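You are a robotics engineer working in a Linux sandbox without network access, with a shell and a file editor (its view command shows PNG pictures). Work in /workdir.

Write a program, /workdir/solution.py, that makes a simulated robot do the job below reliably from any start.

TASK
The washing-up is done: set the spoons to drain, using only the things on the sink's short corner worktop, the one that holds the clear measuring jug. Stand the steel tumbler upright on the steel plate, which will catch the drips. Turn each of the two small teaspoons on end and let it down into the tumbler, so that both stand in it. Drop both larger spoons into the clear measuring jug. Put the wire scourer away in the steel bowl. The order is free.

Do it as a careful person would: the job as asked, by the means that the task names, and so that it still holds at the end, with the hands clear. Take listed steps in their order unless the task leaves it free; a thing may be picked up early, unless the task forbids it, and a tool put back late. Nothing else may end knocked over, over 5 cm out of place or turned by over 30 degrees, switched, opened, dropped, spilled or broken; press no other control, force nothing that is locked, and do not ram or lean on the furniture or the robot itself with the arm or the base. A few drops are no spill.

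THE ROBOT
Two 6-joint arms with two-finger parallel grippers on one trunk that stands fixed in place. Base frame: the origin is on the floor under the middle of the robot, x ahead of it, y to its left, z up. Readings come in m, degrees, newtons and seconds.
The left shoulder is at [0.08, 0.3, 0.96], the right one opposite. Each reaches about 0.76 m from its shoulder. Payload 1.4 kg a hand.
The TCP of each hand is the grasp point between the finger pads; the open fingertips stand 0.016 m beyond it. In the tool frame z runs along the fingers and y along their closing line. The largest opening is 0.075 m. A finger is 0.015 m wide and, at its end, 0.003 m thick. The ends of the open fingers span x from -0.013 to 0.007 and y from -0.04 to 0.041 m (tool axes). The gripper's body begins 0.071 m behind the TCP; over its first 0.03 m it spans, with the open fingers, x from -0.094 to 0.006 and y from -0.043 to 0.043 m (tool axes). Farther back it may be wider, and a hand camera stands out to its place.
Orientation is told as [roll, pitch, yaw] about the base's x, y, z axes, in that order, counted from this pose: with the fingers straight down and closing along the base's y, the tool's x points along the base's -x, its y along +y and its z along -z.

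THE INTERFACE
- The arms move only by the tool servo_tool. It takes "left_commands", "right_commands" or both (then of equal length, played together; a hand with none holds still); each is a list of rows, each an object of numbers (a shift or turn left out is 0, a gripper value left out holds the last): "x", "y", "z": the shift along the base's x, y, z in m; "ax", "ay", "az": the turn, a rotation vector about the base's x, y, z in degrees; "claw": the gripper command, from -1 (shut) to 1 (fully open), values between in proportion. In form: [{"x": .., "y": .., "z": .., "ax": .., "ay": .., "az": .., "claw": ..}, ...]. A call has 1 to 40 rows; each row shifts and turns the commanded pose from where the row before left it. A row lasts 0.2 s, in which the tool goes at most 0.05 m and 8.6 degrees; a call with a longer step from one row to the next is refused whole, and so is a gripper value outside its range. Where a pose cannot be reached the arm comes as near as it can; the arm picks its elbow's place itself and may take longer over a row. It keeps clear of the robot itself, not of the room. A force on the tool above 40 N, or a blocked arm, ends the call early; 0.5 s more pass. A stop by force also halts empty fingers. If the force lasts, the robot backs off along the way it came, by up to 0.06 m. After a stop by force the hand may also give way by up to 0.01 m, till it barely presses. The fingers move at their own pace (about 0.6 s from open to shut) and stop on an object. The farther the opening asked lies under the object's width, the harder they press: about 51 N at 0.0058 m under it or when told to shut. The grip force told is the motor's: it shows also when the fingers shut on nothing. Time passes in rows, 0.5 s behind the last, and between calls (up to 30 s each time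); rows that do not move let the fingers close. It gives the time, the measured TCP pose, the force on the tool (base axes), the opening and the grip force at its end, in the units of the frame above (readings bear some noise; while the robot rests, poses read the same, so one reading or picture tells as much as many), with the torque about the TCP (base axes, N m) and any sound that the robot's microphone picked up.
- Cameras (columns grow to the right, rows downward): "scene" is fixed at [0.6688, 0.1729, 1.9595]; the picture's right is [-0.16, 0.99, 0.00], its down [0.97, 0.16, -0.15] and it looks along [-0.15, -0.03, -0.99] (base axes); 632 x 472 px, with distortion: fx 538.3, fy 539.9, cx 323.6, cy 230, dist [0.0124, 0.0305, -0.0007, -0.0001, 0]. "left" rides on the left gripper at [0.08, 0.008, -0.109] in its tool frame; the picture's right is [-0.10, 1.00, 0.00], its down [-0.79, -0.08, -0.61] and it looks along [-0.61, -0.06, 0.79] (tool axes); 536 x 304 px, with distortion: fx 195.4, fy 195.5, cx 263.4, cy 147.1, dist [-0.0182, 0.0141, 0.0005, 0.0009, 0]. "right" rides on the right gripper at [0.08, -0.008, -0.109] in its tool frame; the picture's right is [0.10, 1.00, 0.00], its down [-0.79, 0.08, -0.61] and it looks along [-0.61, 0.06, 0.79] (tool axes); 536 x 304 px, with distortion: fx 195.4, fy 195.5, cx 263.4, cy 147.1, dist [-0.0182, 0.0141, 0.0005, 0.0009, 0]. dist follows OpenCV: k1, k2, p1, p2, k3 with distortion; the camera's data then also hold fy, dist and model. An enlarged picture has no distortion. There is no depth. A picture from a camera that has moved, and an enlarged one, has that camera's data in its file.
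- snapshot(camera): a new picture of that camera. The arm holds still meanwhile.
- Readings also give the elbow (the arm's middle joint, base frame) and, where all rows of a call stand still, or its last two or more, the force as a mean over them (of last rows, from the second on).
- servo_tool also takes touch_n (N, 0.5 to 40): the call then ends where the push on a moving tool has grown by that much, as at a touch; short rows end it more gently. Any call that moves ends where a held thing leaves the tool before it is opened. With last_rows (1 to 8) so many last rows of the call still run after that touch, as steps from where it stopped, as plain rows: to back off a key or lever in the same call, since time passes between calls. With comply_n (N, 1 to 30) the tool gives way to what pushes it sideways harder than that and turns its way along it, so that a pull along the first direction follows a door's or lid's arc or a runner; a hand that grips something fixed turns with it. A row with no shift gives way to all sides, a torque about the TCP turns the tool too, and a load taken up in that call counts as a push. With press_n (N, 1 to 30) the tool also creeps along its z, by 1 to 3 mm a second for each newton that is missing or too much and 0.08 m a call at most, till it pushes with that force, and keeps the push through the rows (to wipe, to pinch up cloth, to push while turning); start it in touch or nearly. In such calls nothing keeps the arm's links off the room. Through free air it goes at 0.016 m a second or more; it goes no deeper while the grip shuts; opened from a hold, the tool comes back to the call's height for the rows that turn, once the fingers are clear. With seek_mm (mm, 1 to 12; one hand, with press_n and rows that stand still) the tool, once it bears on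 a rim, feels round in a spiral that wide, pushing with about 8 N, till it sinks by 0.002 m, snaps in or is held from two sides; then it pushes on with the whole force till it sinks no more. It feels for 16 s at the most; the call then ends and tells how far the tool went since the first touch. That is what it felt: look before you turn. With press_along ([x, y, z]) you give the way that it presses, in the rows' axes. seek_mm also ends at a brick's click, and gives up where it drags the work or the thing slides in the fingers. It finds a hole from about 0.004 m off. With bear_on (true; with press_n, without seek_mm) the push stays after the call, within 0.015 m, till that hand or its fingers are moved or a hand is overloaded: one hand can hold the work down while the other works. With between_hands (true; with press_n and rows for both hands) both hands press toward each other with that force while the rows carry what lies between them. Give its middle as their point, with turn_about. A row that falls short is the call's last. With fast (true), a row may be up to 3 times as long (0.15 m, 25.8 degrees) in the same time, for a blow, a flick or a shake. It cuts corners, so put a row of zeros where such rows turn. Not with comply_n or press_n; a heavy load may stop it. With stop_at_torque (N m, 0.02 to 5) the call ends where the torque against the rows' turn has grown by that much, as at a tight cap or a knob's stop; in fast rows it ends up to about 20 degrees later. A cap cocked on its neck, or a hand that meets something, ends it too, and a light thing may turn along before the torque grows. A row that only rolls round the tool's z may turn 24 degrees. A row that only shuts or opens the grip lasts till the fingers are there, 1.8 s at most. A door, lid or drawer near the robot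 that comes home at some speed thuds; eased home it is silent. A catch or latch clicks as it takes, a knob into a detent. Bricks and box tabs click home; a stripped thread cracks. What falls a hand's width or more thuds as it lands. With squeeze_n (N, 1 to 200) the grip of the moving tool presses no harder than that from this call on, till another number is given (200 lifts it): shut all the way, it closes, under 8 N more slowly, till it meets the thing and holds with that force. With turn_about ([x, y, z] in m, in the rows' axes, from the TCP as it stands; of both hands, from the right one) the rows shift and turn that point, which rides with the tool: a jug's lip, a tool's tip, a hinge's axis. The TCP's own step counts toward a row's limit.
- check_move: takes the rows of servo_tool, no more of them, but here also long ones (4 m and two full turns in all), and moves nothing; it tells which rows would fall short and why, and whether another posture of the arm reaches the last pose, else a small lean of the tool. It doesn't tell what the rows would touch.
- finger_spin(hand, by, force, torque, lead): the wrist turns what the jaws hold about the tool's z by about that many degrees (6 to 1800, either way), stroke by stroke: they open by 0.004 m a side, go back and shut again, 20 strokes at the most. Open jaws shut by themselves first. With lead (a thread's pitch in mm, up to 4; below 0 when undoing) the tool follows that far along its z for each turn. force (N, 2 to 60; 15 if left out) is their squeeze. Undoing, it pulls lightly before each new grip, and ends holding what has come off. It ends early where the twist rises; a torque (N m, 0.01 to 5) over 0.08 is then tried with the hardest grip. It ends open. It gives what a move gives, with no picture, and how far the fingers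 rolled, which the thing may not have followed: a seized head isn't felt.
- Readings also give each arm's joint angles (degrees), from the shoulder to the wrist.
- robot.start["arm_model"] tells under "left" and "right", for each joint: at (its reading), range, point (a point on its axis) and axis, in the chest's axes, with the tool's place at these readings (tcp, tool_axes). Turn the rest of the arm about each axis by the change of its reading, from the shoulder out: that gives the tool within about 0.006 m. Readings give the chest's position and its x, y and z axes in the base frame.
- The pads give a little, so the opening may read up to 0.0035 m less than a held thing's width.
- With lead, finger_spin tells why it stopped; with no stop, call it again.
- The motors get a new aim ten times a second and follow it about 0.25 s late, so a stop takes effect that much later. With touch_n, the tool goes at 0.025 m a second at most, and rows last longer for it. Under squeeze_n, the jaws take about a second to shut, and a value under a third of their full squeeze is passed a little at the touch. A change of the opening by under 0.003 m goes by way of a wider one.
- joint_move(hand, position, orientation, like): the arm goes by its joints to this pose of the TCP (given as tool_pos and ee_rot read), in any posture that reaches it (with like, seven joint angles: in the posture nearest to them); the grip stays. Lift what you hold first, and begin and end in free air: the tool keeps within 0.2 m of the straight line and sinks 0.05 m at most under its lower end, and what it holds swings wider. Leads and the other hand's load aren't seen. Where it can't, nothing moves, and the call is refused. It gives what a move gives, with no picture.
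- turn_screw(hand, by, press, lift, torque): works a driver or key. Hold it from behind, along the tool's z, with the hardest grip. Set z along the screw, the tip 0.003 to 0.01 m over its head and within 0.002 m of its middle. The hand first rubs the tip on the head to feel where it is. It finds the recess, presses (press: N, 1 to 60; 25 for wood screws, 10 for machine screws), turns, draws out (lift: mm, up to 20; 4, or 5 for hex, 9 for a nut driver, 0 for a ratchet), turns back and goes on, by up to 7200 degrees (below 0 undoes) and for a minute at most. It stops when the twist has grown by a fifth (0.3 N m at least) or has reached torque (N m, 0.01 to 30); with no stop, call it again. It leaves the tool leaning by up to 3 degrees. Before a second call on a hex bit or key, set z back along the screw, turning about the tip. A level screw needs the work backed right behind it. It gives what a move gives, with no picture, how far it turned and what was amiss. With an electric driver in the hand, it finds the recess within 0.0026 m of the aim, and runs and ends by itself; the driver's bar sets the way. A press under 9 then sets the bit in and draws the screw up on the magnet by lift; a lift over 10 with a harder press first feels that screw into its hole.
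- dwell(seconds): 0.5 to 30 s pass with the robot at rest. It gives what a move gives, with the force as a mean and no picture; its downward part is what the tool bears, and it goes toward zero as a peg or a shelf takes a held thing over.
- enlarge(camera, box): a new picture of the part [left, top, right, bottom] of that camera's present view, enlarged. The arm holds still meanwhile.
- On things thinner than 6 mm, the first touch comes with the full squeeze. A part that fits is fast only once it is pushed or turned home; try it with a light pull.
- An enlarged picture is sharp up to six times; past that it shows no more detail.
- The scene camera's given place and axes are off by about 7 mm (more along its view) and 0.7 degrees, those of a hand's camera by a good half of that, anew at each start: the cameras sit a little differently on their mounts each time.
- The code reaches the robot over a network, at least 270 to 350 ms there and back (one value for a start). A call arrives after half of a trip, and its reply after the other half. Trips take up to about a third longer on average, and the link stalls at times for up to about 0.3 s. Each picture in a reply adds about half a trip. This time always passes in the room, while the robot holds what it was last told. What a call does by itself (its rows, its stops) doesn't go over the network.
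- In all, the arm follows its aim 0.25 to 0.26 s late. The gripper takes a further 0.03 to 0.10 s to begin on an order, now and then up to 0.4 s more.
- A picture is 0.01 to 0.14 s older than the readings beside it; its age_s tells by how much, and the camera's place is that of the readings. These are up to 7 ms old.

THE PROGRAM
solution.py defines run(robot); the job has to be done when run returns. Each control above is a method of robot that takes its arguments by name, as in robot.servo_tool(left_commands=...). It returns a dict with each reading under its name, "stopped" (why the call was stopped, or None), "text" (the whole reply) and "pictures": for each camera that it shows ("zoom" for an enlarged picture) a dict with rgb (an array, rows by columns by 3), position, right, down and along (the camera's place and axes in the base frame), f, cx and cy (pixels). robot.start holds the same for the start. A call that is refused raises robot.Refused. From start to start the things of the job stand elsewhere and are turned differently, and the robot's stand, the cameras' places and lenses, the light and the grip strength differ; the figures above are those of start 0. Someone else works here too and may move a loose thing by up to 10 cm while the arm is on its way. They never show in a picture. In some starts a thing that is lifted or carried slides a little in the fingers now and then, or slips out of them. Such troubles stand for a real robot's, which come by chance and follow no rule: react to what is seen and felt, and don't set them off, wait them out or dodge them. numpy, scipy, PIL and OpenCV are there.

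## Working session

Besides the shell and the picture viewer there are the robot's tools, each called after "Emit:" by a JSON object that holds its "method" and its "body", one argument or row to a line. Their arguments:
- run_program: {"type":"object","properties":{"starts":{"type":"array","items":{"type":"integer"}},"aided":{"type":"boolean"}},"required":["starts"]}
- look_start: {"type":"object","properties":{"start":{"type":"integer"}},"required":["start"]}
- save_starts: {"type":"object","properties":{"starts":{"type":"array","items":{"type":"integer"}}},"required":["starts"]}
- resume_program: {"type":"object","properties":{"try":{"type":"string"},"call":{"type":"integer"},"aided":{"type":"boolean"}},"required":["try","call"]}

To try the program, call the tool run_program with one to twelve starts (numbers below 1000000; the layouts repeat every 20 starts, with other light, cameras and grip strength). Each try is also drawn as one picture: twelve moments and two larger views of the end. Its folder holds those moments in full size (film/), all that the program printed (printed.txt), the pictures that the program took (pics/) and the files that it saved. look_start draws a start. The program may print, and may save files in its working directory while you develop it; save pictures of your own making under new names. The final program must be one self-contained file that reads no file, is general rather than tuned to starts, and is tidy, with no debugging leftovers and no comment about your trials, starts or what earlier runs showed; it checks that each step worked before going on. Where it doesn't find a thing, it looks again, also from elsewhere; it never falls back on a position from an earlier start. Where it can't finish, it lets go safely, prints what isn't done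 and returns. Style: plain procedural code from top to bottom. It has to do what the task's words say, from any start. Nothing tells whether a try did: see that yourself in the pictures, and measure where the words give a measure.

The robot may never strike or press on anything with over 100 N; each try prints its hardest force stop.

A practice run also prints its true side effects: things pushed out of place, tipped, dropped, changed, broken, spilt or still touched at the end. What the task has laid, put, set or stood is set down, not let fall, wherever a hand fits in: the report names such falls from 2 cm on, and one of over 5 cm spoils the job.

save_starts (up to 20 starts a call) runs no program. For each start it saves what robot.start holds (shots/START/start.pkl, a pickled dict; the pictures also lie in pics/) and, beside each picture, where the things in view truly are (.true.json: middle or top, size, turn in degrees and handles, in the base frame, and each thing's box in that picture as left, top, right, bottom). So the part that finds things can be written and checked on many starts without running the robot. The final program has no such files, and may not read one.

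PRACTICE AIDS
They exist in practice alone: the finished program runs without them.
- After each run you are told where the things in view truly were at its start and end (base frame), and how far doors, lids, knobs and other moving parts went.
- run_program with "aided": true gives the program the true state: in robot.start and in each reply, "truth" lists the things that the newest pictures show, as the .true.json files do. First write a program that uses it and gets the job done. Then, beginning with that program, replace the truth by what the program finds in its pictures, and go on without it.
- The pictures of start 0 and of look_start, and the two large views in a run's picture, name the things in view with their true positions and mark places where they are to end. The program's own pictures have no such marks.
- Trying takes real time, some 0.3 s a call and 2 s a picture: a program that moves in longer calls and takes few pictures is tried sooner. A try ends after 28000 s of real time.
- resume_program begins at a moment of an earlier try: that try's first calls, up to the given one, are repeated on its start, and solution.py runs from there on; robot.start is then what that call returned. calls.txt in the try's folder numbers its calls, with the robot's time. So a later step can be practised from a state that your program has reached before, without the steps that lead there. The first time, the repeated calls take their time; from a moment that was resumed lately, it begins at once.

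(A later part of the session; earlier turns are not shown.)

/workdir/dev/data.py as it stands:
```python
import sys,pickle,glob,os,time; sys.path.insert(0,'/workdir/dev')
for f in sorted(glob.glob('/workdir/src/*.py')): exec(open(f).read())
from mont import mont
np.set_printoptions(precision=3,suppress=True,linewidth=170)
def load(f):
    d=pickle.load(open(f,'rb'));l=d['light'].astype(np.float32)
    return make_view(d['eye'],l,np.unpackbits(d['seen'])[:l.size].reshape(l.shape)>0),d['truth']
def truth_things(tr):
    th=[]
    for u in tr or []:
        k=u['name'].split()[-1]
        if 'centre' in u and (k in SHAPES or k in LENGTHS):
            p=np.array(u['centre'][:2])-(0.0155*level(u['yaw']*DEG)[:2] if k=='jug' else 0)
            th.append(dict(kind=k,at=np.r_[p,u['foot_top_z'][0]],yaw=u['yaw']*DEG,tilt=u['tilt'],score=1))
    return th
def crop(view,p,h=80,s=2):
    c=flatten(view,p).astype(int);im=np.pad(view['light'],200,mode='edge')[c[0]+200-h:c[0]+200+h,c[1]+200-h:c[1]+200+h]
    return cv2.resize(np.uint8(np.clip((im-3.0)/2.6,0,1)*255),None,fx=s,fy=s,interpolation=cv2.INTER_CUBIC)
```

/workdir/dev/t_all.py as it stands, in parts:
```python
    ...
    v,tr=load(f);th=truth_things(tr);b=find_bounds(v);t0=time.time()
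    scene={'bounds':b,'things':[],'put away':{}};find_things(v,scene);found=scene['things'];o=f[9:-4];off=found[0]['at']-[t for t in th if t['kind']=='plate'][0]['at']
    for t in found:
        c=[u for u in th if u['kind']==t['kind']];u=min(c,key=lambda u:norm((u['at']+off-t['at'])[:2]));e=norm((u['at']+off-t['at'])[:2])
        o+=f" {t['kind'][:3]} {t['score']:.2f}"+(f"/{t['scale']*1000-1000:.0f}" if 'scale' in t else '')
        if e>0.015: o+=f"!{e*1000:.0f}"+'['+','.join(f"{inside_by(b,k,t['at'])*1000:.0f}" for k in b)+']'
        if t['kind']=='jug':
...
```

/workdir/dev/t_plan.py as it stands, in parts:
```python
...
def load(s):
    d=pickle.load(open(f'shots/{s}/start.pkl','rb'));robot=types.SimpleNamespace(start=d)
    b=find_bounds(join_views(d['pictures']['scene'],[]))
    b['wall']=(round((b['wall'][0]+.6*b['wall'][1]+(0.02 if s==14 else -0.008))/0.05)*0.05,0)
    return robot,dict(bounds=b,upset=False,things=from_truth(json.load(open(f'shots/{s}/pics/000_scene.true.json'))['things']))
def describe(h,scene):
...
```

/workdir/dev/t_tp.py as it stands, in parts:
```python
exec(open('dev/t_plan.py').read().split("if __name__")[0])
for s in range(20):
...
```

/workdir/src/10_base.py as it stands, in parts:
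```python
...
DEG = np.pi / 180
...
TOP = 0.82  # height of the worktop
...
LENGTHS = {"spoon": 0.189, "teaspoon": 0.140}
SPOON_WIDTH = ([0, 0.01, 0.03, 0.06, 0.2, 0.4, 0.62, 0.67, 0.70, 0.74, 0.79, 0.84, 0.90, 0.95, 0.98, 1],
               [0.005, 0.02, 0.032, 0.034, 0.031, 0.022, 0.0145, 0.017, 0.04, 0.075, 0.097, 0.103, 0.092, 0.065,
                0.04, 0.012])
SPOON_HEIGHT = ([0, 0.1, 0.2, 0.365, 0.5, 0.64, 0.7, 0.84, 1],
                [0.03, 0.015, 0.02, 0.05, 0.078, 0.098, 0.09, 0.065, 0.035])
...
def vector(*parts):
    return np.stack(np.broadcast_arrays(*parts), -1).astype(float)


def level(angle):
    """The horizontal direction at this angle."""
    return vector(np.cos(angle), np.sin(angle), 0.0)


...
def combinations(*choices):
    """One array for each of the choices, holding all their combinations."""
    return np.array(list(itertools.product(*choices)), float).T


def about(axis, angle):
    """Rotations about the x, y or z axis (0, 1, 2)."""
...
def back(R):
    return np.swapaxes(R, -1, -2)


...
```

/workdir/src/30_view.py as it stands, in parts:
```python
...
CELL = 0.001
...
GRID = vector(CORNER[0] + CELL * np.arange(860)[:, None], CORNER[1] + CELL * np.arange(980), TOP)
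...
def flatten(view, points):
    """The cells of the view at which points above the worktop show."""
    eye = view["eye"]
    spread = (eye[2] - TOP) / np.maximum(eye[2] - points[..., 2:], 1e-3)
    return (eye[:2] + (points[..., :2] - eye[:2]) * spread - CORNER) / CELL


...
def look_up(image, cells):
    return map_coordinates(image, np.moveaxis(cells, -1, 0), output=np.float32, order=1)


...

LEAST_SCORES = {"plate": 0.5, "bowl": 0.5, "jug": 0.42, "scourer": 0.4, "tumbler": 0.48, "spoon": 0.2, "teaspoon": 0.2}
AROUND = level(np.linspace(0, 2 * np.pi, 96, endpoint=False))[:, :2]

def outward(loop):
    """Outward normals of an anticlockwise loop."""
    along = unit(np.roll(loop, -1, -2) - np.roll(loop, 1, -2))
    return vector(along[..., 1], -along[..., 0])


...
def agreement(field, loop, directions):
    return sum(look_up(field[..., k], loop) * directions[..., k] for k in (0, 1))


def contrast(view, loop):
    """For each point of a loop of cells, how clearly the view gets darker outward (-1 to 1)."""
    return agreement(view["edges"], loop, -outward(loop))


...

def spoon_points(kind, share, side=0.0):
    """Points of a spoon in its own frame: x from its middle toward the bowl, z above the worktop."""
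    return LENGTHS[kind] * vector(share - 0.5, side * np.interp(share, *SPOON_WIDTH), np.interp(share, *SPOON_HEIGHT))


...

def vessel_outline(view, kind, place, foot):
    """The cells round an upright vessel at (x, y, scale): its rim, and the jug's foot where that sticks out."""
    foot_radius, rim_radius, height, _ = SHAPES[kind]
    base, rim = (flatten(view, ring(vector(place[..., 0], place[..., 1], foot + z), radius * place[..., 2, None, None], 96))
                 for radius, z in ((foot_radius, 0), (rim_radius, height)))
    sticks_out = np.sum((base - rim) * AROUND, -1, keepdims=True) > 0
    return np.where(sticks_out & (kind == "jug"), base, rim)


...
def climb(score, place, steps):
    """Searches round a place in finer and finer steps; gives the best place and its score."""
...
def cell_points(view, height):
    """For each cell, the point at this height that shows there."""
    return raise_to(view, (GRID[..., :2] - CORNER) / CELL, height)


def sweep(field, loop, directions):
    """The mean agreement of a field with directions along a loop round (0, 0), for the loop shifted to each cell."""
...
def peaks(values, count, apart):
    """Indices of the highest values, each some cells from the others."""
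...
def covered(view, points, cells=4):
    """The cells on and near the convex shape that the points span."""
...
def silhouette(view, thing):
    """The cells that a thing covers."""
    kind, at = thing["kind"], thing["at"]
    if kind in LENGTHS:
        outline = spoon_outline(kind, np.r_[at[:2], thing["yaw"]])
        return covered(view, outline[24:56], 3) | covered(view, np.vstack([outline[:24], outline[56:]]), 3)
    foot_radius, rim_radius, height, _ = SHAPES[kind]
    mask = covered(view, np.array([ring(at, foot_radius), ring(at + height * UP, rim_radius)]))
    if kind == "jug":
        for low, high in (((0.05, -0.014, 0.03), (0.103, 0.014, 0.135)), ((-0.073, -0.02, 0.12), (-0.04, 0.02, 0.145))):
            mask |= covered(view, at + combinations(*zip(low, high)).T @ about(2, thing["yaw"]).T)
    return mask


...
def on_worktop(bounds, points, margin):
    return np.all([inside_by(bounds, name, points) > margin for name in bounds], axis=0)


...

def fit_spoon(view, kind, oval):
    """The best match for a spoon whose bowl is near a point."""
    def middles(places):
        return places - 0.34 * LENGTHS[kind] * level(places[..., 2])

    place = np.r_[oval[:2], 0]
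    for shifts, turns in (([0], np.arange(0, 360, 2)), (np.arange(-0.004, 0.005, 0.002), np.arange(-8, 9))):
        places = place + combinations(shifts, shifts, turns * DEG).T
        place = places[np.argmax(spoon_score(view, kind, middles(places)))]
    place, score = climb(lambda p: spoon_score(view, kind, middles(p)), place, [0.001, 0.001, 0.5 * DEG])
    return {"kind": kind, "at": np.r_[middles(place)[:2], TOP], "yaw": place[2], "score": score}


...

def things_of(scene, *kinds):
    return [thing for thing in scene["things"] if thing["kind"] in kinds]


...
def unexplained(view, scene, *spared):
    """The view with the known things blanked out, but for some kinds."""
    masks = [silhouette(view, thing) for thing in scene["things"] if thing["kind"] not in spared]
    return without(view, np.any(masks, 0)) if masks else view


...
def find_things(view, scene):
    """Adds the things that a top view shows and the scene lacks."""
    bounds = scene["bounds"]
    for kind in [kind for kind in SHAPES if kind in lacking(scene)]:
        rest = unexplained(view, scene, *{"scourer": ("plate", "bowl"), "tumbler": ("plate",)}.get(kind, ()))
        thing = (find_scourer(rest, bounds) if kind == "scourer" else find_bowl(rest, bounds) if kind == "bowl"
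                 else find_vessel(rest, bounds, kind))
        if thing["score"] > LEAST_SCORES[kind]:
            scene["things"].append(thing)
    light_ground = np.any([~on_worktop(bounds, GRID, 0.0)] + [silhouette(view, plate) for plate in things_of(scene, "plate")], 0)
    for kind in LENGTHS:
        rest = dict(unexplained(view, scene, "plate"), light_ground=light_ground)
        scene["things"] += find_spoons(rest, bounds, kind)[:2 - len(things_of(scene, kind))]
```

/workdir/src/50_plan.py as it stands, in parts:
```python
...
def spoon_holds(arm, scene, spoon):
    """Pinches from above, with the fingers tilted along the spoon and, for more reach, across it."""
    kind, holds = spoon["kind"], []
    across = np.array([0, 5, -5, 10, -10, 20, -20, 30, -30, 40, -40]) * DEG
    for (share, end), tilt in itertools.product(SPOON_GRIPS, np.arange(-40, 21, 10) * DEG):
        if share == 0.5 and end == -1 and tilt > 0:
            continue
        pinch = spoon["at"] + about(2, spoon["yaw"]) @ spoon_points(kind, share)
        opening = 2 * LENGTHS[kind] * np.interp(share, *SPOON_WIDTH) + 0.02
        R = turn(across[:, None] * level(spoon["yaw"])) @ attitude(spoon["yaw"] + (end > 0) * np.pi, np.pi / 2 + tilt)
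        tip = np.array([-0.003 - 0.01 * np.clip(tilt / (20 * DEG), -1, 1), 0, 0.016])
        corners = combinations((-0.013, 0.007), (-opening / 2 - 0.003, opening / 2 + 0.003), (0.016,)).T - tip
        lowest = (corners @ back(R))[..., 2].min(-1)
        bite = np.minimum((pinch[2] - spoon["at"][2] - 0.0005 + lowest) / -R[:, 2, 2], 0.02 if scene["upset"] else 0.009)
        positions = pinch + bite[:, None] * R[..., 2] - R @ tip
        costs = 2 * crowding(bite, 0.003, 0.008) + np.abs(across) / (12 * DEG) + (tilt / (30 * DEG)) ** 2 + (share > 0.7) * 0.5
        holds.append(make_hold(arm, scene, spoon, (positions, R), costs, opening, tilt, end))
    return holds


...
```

```bash
cd /workdir && python3 - <<'EOF'
v='src/30_view.py'
s=open(v).read()
def sub(a,b,n=1):
    global s
    assert s.count(a)==n,(a,s.count(a)); s=s.replace(a,b)
i=s.index('def spoon_points');j=s.index('def vessel_outline')
s=s[:i]+'''def spoon_points(kind, share, side=0.0, face_down=False):
    """Points of a spoon in its own frame: x from its middle toward the bowl, z above the worktop."""
    width, height = np.interp(share, *SPOON_WIDTH), np.interp(share, *SPOON_HEIGHT)
    if face_down:
        width, height = np.minimum(width, 0.88 * width + 0.004), 0.072 + 0.053 * share - height
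    return LENGTHS[kind] * vector(share - 0.5, side * width, height)


def spoon_outline(spoon):
    """Points round a lying spoon, or round each of many."""
    share = np.r_[0, 0.012, np.linspace(0.03, 0.66, 22), np.linspace(0.69, 0.97, 14), 0.985, 1]
    loop = np.vstack([spoon_points(spoon["kind"], share[::-side], side, spoon["face_down"]) for side in (-1, 1)])
    return spoon["at"][..., None, :] + loop @ back(about(2, spoon["yaw"]))


def spoon_match(view, spoon):
    """How clearly each point of a spoon's outline shows, and whether it is in view.

    Off the dark worktop a spoon may be darker than what is round it.
    """
    loop = flatten(view, spoon_outline(spoon))
    match = contrast(view, loop)
    if "light_ground" in view:
        match = np.where(look_up(view["light_ground"], loop) > 0.5, 0.8 * np.abs(match), match)
    return match, look_up(view["seen"], loop)


def spoon_score(view, spoon):
    """Both the bowl and the handle have to match."""
    match, seen = spoon_match(view, spoon)
    parts = [match[..., part].sum(-1) / np.maximum(seen[..., part].sum(-1), 16) for part in (SPOON_BOWL, ~SPOON_BOWL)]
    return (np.mean(parts, 0) + np.min(parts, 0)) / 2


'''+s[j:]
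sub('''AROUND = level''','''SPOON_BOWL = np.abs(np.arange(80) - 39.5) < 16  # the bowl's points in a spoon's outline
AROUND = level''')
sub('''        outline = spoon_outline(kind, np.r_[at[:2], thing["yaw"]])
        return covered(view, outline[24:56], 3) | covered(view, np.vstack([outline[:24], outline[56:]]), 3)''',
'''        return covered(view, spoon_outline(thing)[SPOON_BOWL], 3) | covered(view, spoon_outline(thing)[~SPOON_BOWL], 3)''')
i=s.index('def fit_spoon');j=s.index('def things_of')
s=s[:i]+'''def fit_spoon(view, kind, oval, face_down):
    """The best match for a spoon whose bowl is near a point."""
    def spoon_at(place):
        middle = vector(place[..., 0], place[..., 1], TOP) - 0.34 * LENGTHS[kind] * level(place[..., 2])
        return {"kind": kind, "at": middle, "yaw": place[..., 2], "face_down": face_down}

    place = np.r_[oval[:2], 0]
    for shifts, turns in (([0], np.arange(0, 360, 2)), (np.arange(-0.004, 0.005, 0.002), np.arange(-8, 9))):
        places = place + combinations(shifts, shifts, turns * DEG).T
        place = places[np.argmax(spoon_score(view, spoon_at(places)))]
    place, score = climb(lambda p: spoon_score(view, spoon_at(p)), place, [0.001, 0.001, 0.5 * DEG])
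    return dict(spoon_at(place), score=score)


def handle_runs_on(view, spoon):
    """Whether two straight edges go on past the end of the handle, as on a longer spoon."""
    sides, across, along = np.array([-1, 1])[:, None, None], np.arange(0.001, 0.011, CELL)[:, None], np.linspace(0.005, 0.03, 12)
    axes = about(2, spoon["yaw"])
    cells = flatten(view, spoon["at"] + vector(-LENGTHS[spoon["kind"]] / 2 - along, sides * across, 0.005) @ axes.T)
    return agreement(view["edges"], cells, -sides[..., None] * axes[:2, 1]).mean(-1).max(-1).min() > 0.4


def find_spoons(view, bounds, dropped):
    """The spoons that lie flat, best first: ovals are looked for, then a handle on each."""
    edges = cv2.resize(view["edges"], None, fx=0.5, fy=0.5, interpolation=cv2.INTER_AREA)
    points, found, spoons = cell_points(view, TOP + 0.01)[::2, ::2], [], []
    for kind, face_down in itertools.product(LENGTHS, {False, dropped}):
        half_axes = np.array([0.16, 0.103]) * LENGTHS[kind] * (0.93 if face_down else 1)
        ovals = [AROUND[::2] * half_axes / CELL / 2 @ about(2, yaw)[:2, :2].T for yaw in np.arange(0, 180, 20) * DEG]
        values = np.max([sweep(edges, oval, -outward(oval)) for oval in ovals], 0) * on_worktop(bounds, points, -0.04)
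        found += [fit_spoon(view, kind, points[index], face_down) for index in peaks(values, 12, 5)]
    for spoon in sorted(found, key=lambda thing: -thing["score"]):
        if (spoon_score(view, spoon) > LEAST_SCORES[spoon["kind"]] and on_worktop(bounds, spoon["at"], 0.014)
                and not (spoon["kind"] == "teaspoon" and handle_runs_on(view, spoon))):
            spoons.append(spoon)
            view = dict(view, edges=view["edges"] * ~silhouette(view, spoon)[..., None])
    return spoons


'''+s[j:]
i=s.index('    light_ground = np.any(')
s=s[:i]+'''    light_ground = [~on_worktop(bounds, GRID, 0.0)] + [silhouette(view, plate) for plate in things_of(scene, "plate")]
    rest = dict(unexplained(view, scene, "plate"), light_ground=np.any(light_ground, 0))
    for spoon in find_spoons(rest, bounds, scene["dropped"]):
        if len(things_of(scene, spoon["kind"])) < 2:
            scene["things"].append(spoon)
'''
sub('"spoon": 0.2, "teaspoon": 0.2}','"spoon": 0.38, "teaspoon": 0.38}')
open(v,'w').write(s)
v='src/50_plan.py';s=open(v).read();sub('scene["upset"]','scene["dropped"]');open(v,'w').write(s)
v='dev/t_plan.py';s=open(v).read();sub('upset=False','dropped=False');open(v,'w').write(s)
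v='dev/t_all.py';s=open(v).read();sub("'put away':{}}","'put away':{},'dropped':True}");sub("""        if e>0.015""","""        if t.get('face_down'): o+='d'
        if e>0.015""");sub("""+(f"/{t['scale']*1000-1000:.0f}" if 'scale' in t else '')""","");open(v,'w').write(s)
EOF
PART=0 python3 dev/t_all.py > /tmp/a1.txt & PART=1 python3 dev/t_all.py > /tmp/a2.txt; wait; sort /tmp/a1.txt /tmp/a2.txt | sed 's/pla 0.[89]. bow 0.[789]. jug 0.[67].//'
```

```text
005_start20_004  tum 0.96 sco 0.56 spo 0.82 tea 0.79 tea 0.78 spo 0.70 | lying 4 7.4s
005_start23_004  tum 0.88 sco 0.51 tea 0.84 tea 0.73 spo 0.69 spo 0.53 | lying 4 7.6s
005_start27_004  tum 0.97 sco 0.51 tea 0.85 tea 0.82 spo 0.81 spo 0.79 | lying 4 7.0s
005_start33_004  tum 0.96 sco 0.57 tea 0.85 spo 0.83 spo 0.77 tea 0.73 | lying 4 6.6s
006_start40_004  tum 0.96 sco 0.51 tea 0.73 spo 0.73 tea 0.69 spo 0.61 | lying 4 5.5s
007_start41_004  tum 0.95 sco 0.53 tea 0.82 spo 0.80 tea 0.78 spo 0.73d | lying 4 6.9s
007_start42_004  tum 0.96 sco 0.55 tea 0.84 tea 0.83 spo 0.79 spo 0.68 | lying 4 7.1s
008_start1_003  yaw!113 tum 0.96 sco 0.54 spo 0.84 tea 0.83 tea 0.82 spo 0.75 | lying 4 8.1s
008_start1_154  yaw!113 tum 0.74 sco 0.69 spo 0.77 tea 0.71d | lying 2 7.7s
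009_start0_003  tum 0.96 sco 0.65 spo 0.83 tea 0.80 tea 0.78 spo 0.72 | lying 4 8.2s
009_start0_186  tum 0.75 sco 0.66 | lying 0 7.3s
009_start2_003  tum 0.96 sco 0.54 tea 0.84 tea 0.82 spo 0.82 spo 0.76 | lying 4 8.0s
009_start2_145  tum 0.73 sco 0.66 tea 0.82 spo 0.77d | lying 1 9.1s
009_start3_003  tum 0.89 sco 0.51 tea 0.84 tea 0.70 spo 0.68 spo 0.59 | lying 4 8.7s
009_start3_134  tum 0.89 sco 0.68 tea 0.80 tea 0.75 | lying 2 8.3s
009_start4_003  tum 0.82 sco 0.53 tea 0.84 tea 0.73 spo 0.71 spo 0.71 | lying 4 8.7s
009_start4_152  tum 0.82 sco 0.61 spo 0.66 tea 0.62 | lying 2 8.6s
009_start5_003  tum 0.94 sco 0.60 tea 0.81 spo 0.78 tea 0.76 spo 0.75d | lying 4 8.8s
009_start5_167  tum 0.57 sco 0.67 | lying 0 9.1s
009_start6_003  tum 0.93 sco 0.57 tea 0.83 spo 0.82 spo 0.80 tea 0.76 | lying 4 8.9s
009_start6_189  tum 0.66 sco 0.66 | lying 0 8.5s
009_start7_003  tum 0.96 sco 0.49 tea 0.83 tea 0.80 spo 0.80 spo 0.79 | lying 4 9.5s
009_start7_161  tum 0.66 sco 0.72 | lying 0 8.6s
009_start8_003  tum 0.92 sco 0.63 tea 0.81 tea 0.81 spo 0.81 spo 0.66 | lying 4 9.1s
009_start8_172  tum 0.76 sco 0.62 | lying 0 7.8s
010_start10_003  tum 0.93 sco 0.58 tea 0.82 spo 0.78 tea 0.76 spo 0.71 | lying 4 7.9s
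010_start10_187  tum 0.53 sco 0.63 tea 0.68 | lying 1 7.6s
010_start11_003  tum 0.96 sco 0.55 tea 0.85 tea 0.85 spo 0.78 spo 0.73 | lying 4 7.6s
010_start11_185  tum 0.61 sco 0.65 | lying 0 8.4s
010_start12_003  tum 0.96 sco 0.56 tea 0.84 spo 0.81 tea 0.72 spo 0.70 | lying 4 8.1s
010_start12_162  tum 0.57 sco 0.66 | lying 0 7.7s
010_start13_003  tum 0.96 sco 0.61 tea 0.84 spo 0.79 spo 0.73 tea 0.71 | lying 4 7.8s
010_start13_170  tum 0.51 sco 0.68 tea 0.71 | lying 1 7.5s
010_start14_003  tum 0.93 sco 0.58 tea 0.84 tea 0.82 spo 0.80 spo 0.76 | lying 4 8.1s
010_start14_157  tum 0.64 sco 0.65 | lying 0 7.9s
010_start15_003  tum 0.94 sco 0.55 tea 0.85 spo 0.83 spo 0.81 tea 0.73 | lying 4 8.2s
010_start15_165  tum 0.62 sco 0.66 | lying 0 7.8s
010_start16_003  tum 0.95 sco 0.54 tea 0.83 tea 0.80d spo 0.75 spo 0.65 | lying 4 7.5s
010_start16_182  tum 0.61 sco 0.60 | lying 0 7.3s
010_start17_003  tum 0.97 sco 0.55 spo 0.81 tea 0.77d tea 0.73 spo 0.67 | lying 4 7.8s
010_start17_188  tum 0.84 sco 0.61 | lying 0 7.6s
010_start18_003  tum 0.97 sco 0.56 spo 0.83 tea 0.82 tea 0.81 spo 0.79 | lying 4 7.8s
010_start19_003  tum 0.91 sco 0.55 tea 0.83 spo 0.82 tea 0.80 spo 0.78 | lying 4 7.6s
010_start19_164  tum 0.78 sco 0.71 spo 0.76 | lying 1 7.3s
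010_start9_003  tum 0.96 sco 0.46 tea 0.85 spo 0.81 spo 0.80 tea 0.73 | lying 4 7.4s
010_start9_177  tum 0.73 sco 0.61 spo 0.82 | lying 1 6.7s
```

```bash
cd /workdir && ls -la . src dev && wc -l src/*.py && cat src/10_base.py src/20_arm.py
```

```text
.:
total 96
drwxr-xr-x  9 agent agent  4096 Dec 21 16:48 .
drwxr-xr-x 22 root  root   4096 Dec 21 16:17 ..
drwxr-xr-x  3 agent agent  4096 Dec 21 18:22 dev
drwxr-xr-x  2 agent agent  4096 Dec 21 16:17 pics
drwxr-xr-x 32 agent agent  4096 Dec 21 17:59 runs
drwxr-xr-x 22 agent agent  4096 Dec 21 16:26 shots
-rw-r--r--  1 agent agent 60084 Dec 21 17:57 solution.py
drwxr-xr-x  2 agent agent  4096 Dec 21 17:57 src
drwxr-xr-x  3 agent agent  4096 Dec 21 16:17 start0
drwxr-xr-x  2 agent agent  4096 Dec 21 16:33 view

dev:
total 52708
drwxr-xr-x 3 agent agent     4096 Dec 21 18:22 .
drwxr-xr-x 9 agent agent     4096 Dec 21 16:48 ..
-rw-r--r-- 1 agent agent      238 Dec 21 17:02 build.py
-rw-r--r-- 1 agent agent 53818914 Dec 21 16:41 cal.pkl
drwxr-xr-x 2 agent agent     4096 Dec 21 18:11 data
-rw-r--r-- 1 agent agent     1008 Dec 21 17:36 data.py
-rw-r--r-- 1 agent agent     1231 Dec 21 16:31 e1.py
-rw-r--r-- 1 agent agent     1286 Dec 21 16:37 e2.py
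-rw-r--r-- 1 agent agent     1221 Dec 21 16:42 e3.py
-rw-r--r-- 1 agent agent     1449 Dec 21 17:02 e4.py
-rw-r--r-- 1 agent agent     2943 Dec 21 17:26 e5.py
-rw-r--r-- 1 agent agent     2227 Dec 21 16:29 kin.py
-rw-r--r-- 1 agent agent     2501 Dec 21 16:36 kin2.py
-rw-r--r-- 1 agent agent     3588 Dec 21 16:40 loc.py
-rw-r--r-- 1 agent agent      893 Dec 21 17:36 mkdata.py
-rw-r--r-- 1 agent agent      812 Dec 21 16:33 mont.py
-rw-r--r-- 1 agent agent     1310 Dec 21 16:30 mv.py
-rw-r--r-- 1 agent agent     3440 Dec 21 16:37 mv2.py
-rw-r--r-- 1 agent agent      530 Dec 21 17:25 show.py
-rw-r--r-- 1 agent agent     1305 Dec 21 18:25 t_all.py
-rw-r--r-- 1 agent agent     1357 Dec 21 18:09 t_arm.py
-rw-r--r-- 1 agent agent     1256 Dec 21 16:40 t_cal.py
-rw-r--r-- 1 agent agent     1595 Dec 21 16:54 t_det.py
-rw-r--r-- 1 agent agent     2245 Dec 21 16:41 t_fit.py
-rw-r--r-- 1 agent agent     3715 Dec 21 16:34 t_match.py
-rw-r--r-- 1 agent agent      473 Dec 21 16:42 t_mos.py
-rw-r--r-- 1 agent agent     2292 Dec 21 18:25 t_plan.py
-rw-r--r-- 1 agent agent     1234 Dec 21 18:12 t_s12.py
-rw-r--r-- 1 agent agent      692 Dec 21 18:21 t_s2.py
-rw-r--r-- 1 agent agent      631 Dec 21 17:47 t_sco.py
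-rw-r--r-- 1 agent agent     2325 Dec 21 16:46 t_shape.py
-rw-r--r-- 1 agent agent     1560 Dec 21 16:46 t_sp.py
-rw-r--r-- 1 agent agent     1093 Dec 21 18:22 t_sp2.py
-rw-r--r-- 1 agent agent      648 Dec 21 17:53 t_tp.py
-rw-r--r-- 1 agent agent      973 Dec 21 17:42 t_tum.py
-rw-r--r-- 1 agent agent      726 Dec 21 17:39 t_ves.py
-rw-r--r-- 1 agent agent      660 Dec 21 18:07 tl.py
-rw-r--r-- 1 agent agent     1903 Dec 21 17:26 wrap.py

src:
total 72
drwxr-xr-x 2 agent agent  4096 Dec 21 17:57 .
drwxr-xr-x 9 agent agent  4096 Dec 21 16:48 ..
-rw-r--r-- 1 agent agent  3959 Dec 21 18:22 10_base.py
-rw-r--r-- 1 agent agent  7802 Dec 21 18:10 20_arm.py
-rw-r--r-- 1 agent agent 18086 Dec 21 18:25 30_view.py
-rw-r--r-- 1 agent agent  7034 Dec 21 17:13 40_sight.py
-rw-r--r-- 1 agent agent 15767 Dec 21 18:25 50_plan.py
-rw-r--r-- 1 agent agent  4936 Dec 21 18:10 60_job.py
  115 src/10_base.py
  170 src/20_arm.py
  380 src/30_view.py
  125 src/40_sight.py
  279 src/50_plan.py
   97 src/60_job.py
 1166 total
"""Sets the spoons to drain.

The scene camera's enlarged pictures are joined into a top view of the worktop, in which the things are
found by their outlines. The hand cameras are located on that view by the worktop's speckle, and this
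calibrates the arms. Grasps and releases are chosen for reach and clearance. Every round begins with a
new look, so whatever was moved or dropped meanwhile is dealt with where it then is.
"""
import itertools

import cv2
import numpy as np
from scipy.ndimage import map_coordinates
from scipy.optimize import least_squares
from scipy.spatial.transform import Rotation

# Lengths are in m and angles in radians. A pose is a pair (position, rotation matrix).
DEG = np.pi / 180
UP = np.array([0.0, 0.0, 1.0])
TOP = 0.82  # height of the worktop

# Round things: radius at the foot, radius at the rim, height, thickness of the floor.
SHAPES = {
    "plate": (0.088, 0.105, 0.020, 0.004),
    "bowl": (0.038, 0.067, 0.051, 0.006),
    "jug": (0.048, 0.0605, 0.145, 0.006),
    "tumbler": (0.0285, 0.0345, 0.092, 0.004),
    "scourer": (0.034, 0.034, 0.035, 0.0),
}
# Spoons: length, and half width and height along it from the handle's end, as shares of the length.
LENGTHS = {"spoon": 0.189, "teaspoon": 0.140}
SPOON_WIDTH = ([0, 0.01, 0.03, 0.06, 0.2, 0.4, 0.62, 0.67, 0.70, 0.74, 0.79, 0.84, 0.90, 0.95, 0.98, 1],
               [0.005, 0.02, 0.032, 0.034, 0.031, 0.022, 0.0145, 0.017, 0.04, 0.075, 0.097, 0.103, 0.092, 0.065,
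                0.04, 0.012])
SPOON_HEIGHT = ([0, 0.1, 0.2, 0.365, 0.5, 0.64, 0.7, 0.84, 1],
                [0.03, 0.015, 0.02, 0.05, 0.078, 0.098, 0.09, 0.065, 0.035])


# ---------------------------------------------------------------- geometry

def norm(v):
    return np.sqrt(np.einsum("...i,...i", v, v))


def unit(v):
    return v / (norm(v)[..., None] + 1e-12)


def vector(*parts):
    return np.stack(np.broadcast_arrays(*parts), -1).astype(float)


def level(angle):
    """The horizontal direction at this angle."""
    return vector(np.cos(angle), np.sin(angle), 0.0)


def bearing(v):
    return np.arctan2(v[..., 1], v[..., 0])


def combinations(*choices):
    """One array for each of the choices, holding all their combinations."""
    return np.array(list(itertools.product(*choices)), float).T


def about(axis, angle):
    """Rotations about the x, y or z axis (0, 1, 2)."""
    i, j = (axis + 1) % 3, (axis + 2) % 3
    R = np.zeros(np.shape(angle) + (3, 3))
    R[..., axis, axis] = 1
    R[..., i, i] = R[..., j, j] = np.cos(angle)
    R[..., j, i] = np.sin(angle)
    R[..., i, j] = -np.sin(angle)
    return R


def turn(rotation_vector):
    return Rotation.from_rotvec(rotation_vector).as_matrix()


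def turn_of(R):
    return Rotation.from_matrix(R).as_rotvec()


def back(R):
    return np.swapaxes(R, -1, -2)


def attitude(heading, pitch, roll=0.0):
    """The tool pointing along the heading and by pitch below the horizontal."""
    return about(2, heading) @ about(1, np.pi / 2 + pitch) @ about(2, roll)


def camera_axes(picture):
    u, _, v = np.linalg.svd(np.array([picture["right"], picture["down"], picture["along"]]).T)
    return u @ v


def posed(picture, position, axes):
    """The same picture, taken from another place."""
    return dict(picture, position=position, right=axes[:, 0], down=axes[:, 1], along=axes[:, 2])


def project(picture, points):
    """Columns and rows at which the points show."""
    rel = points - picture["position"]
    depth = np.maximum(rel @ picture["along"], 1e-3)
    x, y = np.clip(rel @ picture["right"] / depth, -3, 3), np.clip(rel @ picture["down"] / depth, -3, 3)
    k1, k2, p1, p2, k3 = picture.get("dist", np.zeros(5))
    r2 = x * x + y * y
    gain = 1 + r2 * (k1 + r2 * (k2 + r2 * k3))
    x, y = x * gain + 2 * p1 * x * y + p2 * (r2 + 2 * x * x), y * gain + p1 * (r2 + 2 * y * y) + 2 * p2 * x * y
    return vector(picture["f"] * x + picture["cx"], picture.get("fy", picture["f"]) * y + picture["cy"])


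# ---------------------------------------------------------------- the arms

SHOULDERS = {"left": np.array([0.06, 0.3, 0.96]), "right": np.array([0.06, -0.3, 0.96])}
UPPER_ARM, FOREARM, WRIST, HAND = np.array([[0, 0, 0.264], [-0.06, 0, 0.245], [0, 0, 0.0739], [0.044, 0, 0.1664]])
JOINT_RANGES = np.array([[-85, -80, 24, -80, -78, -108], [85, 112, 168, 80, 78, 108]]) * DEG
WIDEST = 0.075
# How far the true arm may differ from its readings: the joints' zeros, the wrist's sag, the tool's shift and
# turn, and the shift, turn and scale of the top view about its middle.
ERROR_SIZES = np.r_[np.array([1, 1, 1.5, 5, 1, 4, 0.6]) * DEG, [0.008] * 3, [0.007] * 3, [0.025] * 3, [0.012] * 3, 0.01]
MIDDLE = np.array([0.5, 0.2, TOP])


def links(side, q):
    """The places of the elbow, the wrist and the wrist's motor, and the tool's pose, for joint angles."""
    swing = about(2, q[..., 0])
    upper, fore, wrist = (swing @ about(1, q[..., 1:end].sum(-1)) for end in (2, 3, 4))
    hand = wrist @ about(0, -q[..., 4]) @ about(2, q[..., 5])
    elbow = SHOULDERS[side] + swing @ [0.02, 0, 0] + upper @ UPPER_ARM
    knuckle = elbow + fore @ FOREARM
    motor = knuckle + wrist @ (WRIST - [0.068, 0, 0])
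    return np.stack([elbow, knuckle, motor], -2), (knuckle + wrist @ WRIST + hand @ HAND, hand)


def solve_joints(side, pose):
    """Joint angles for a pose; out of reach they come with the elbow stretched beyond its range."""
    position, R = pose
    wrist = position - R @ HAND - SHOULDERS[side]
    swing = bearing(wrist)
    local = about(2, -swing) @ R
    pitch = np.arctan2(local[..., 0, 2], local[..., 2, 2]) % (2 * np.pi)
    out, up = norm(wrist[..., :2]) - 0.02 - WRIST[2] * np.sin(pitch), wrist[..., 2] - WRIST[2] * np.cos(pitch)
    a, b = norm(UPPER_ARM), norm(FOREARM)
    bend = np.arccos(np.clip((out ** 2 + up ** 2 - a ** 2 - b ** 2) / (2 * a * b), -1, 1))
    lean = np.arctan2(out, up) - np.arctan2(b * np.sin(bend), a + b * np.cos(bend))
    elbow = bend + np.arctan2(-FOREARM[0], FOREARM[2])
    return vector(swing, lean, elbow, pitch - lean - elbow, np.arcsin(np.clip(local[..., 1, 2], -1, 1)),
                  np.arctan2(local[..., 1, 0], local[..., 1, 1]))


def spare_range(q):
    """The angle by which the joint nearest to its limit is short of it."""
    return np.minimum(q - JOINT_RANGES[0], JOINT_RANGES[1] - q).min(-1)


def joint_errors(errors, q):
    return errors[:6] + errors[6] * np.sin(q[..., 1:4].sum(-1, keepdims=True)) * np.eye(6)[3]


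def pose_at(arm, q):
    """Where the tool is in the top view's frame when the joints read q."""
    errors = arm["errors"]
    position, R = links(arm["side"], q + joint_errors(errors, q))[1]
    tilt = turn(errors[16:19])
    position = MIDDLE + errors[13:16] + (1 + errors[19]) * (position + R @ errors[7:10] - MIDDLE) @ tilt.T
    return position, tilt @ R @ turn(errors[10:13])


def camera_at(arm, q):
    position, R = pose_at(arm, q)
    return position + (1 + arm["errors"][19]) * R @ arm["mount"][0], R @ arm["mount"][1]


def joints_for(arm, pose):
    """The inverse of pose_at."""
    errors = arm["errors"]
    tilt = turn(errors[16:19])
    R = tilt.T @ pose[1] @ turn(errors[10:13]).T
    position = MIDDLE + (pose[0] - MIDDLE - errors[13:16]) @ tilt / (1 + errors[19]) - R @ errors[7:10]
    q = solve_joints(arm["side"], (position, R))
    return q - joint_errors(errors, q)


def tool_pose(arm):
    return pose_at(arm, arm["joints"])


def read_pose(reply, side):
    R = Rotation.from_euler("xyz", reply[side + "_ee_rot"], degrees=True).as_matrix() @ about(1, np.pi)
    return np.array(reply[side + "_tool_pos"]), R


def read_arm(arm, reply):
    """The joint angles are worked out from the tool's pose, which is told more finely."""
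    arm["joints"] = solve_joints(arm["side"], read_pose(reply, arm["side"]))
    arm["opening"] = reply[arm["side"] + "_gripper_width"]


def make_arm(robot, side):
    arm = {"robot": robot, "side": side, "errors": np.zeros(len(ERROR_SIZES)), "sightings": []}
    read_arm(arm, robot.start)
    arm["aim"] = arm["joints"]
    picture, (position, R) = robot.start["pictures"][side], read_pose(robot.start, side)
    arm["mount"] = (R.T @ (picture["position"] - position), R.T @ camera_axes(picture))
    return arm


def around_shoulder(arm, heading, distance, height, pitch, roll=0.0):
    """A pose that points away from the shoulder; its angles are given in degrees."""
    position = SHOULDERS[arm["side"]] + distance * level(heading * DEG)
    return np.r_[position[:2], height], attitude(heading * DEG, pitch * DEG, roll * DEG)


# ---------------------------------------------------------------- moving

FAST, STEADY, SLOW = 0.04, 0.024, 0.008  # the longest step of a row
# The least by which each joint trails its aim when it turns forward and backward.
LAG = np.array([[0.1, 0.55, -0.1, 0.3, 0.2, 0.25], [0, -0.55, -0.4, -0.1, -0.25, -0.15]]) * DEG


def servo(arm, rows, **options):
    """Plays rows. A call that is cut short raises RuntimeError."""
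    for first in range(0, len(rows), 40):
        reply = arm["robot"].servo_tool(**{arm["side"] + "_commands": rows[first:first + 40]}, **options)
        read_arm(arm, reply)
        if reply["stopped"]:
            arm["aim"] = arm["joints"]
            raise RuntimeError(f"the {arm['side']} arm stopped: {reply['stopped']}")


def steps_of(arm, path):
    """The shifts and turns of the tool from each point of a path of joint angles to the next."""
    positions, R = links(arm["side"], path)[1]
    return np.diff(positions, axis=0), turn_of(R[1:] @ back(R[:-1]))


def follow(arm, path, step):
    """Moves the aim along a path of joint angles, starting and ending softly."""
    path = np.vstack([arm["aim"], path])
    shifts, turns = steps_of(arm, path)
    done = np.r_[0, np.cumsum(np.maximum(norm(shifts) / step, norm(turns) / min(7.5 * DEG, step / 0.2)) + 1e-6)]
    time = np.linspace(0, 1, int(1.3 * done[-1]) + 2)
    share = 0.5 * time + 0.5 * time ** 2 * (3 - 2 * time)
    shifts, turns = steps_of(arm, vector(*(np.interp(share * done[-1], done, angles) for angles in path.T)))
    arm["aim"] = path[-1]
    servo(arm, [dict(zip(("x", "y", "z", "ax", "ay", "az"), row)) for row in np.c_[shifts, turns / DEG].tolist()])


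def set_opening(arm, opening, **options):
    servo(arm, [{"claw": float(2 * opening / WIDEST - 1)}, {}, {}], **options)


def through(*stations, count=24):
    """A path of joint angles with straight stretches between the stations."""
    return np.vstack([np.linspace(a, b, count) for a, b in zip(stations, stations[1:])])


def straight(start, end, count=12):
    """Poses on the straight line between two poses, or between each pair of many."""
    share = np.linspace(0, 1, count).reshape((-1,) + (1,) * start[0].ndim)
    turns = share * turn_of(end[1] @ back(start[1]))
    return (start[0] + share * (end[0] - start[0]),
            turn(turns.reshape(-1, 3)).reshape(turns.shape + (3,)) @ start[1])


def slide_to(arm, pose, step):
    """Moves the tool straight to a pose, allowing for the joints' lag behind their aim."""
    path = joints_for(arm, straight(tool_pose(arm), pose))
    if spare_range(path[-1]) < -4 * DEG:
        raise RuntimeError("a pose is out of reach")
    lag, way = arm["aim"] - arm["joints"], path[-1] - path[len(path) // 2]
    lag = np.select([way > 0.05 * DEG, way < -0.05 * DEG], [np.maximum(lag, LAG[0]), np.minimum(lag, LAG[1])], lag)
    follow(arm, path + np.clip(lag, -2.5 * DEG, 2.5 * DEG), step)


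def settle(arm, pose, tolerance, tries=4):
    """Corrects the aim until the tool is at the pose, within a tolerance along each of the tool's axes."""
    for _ in range(tries):
        if np.all(np.abs((pose[0] - tool_pose(arm)[0]) @ pose[1]) < tolerance):
            break
        slide_to(arm, pose, SLOW)
```

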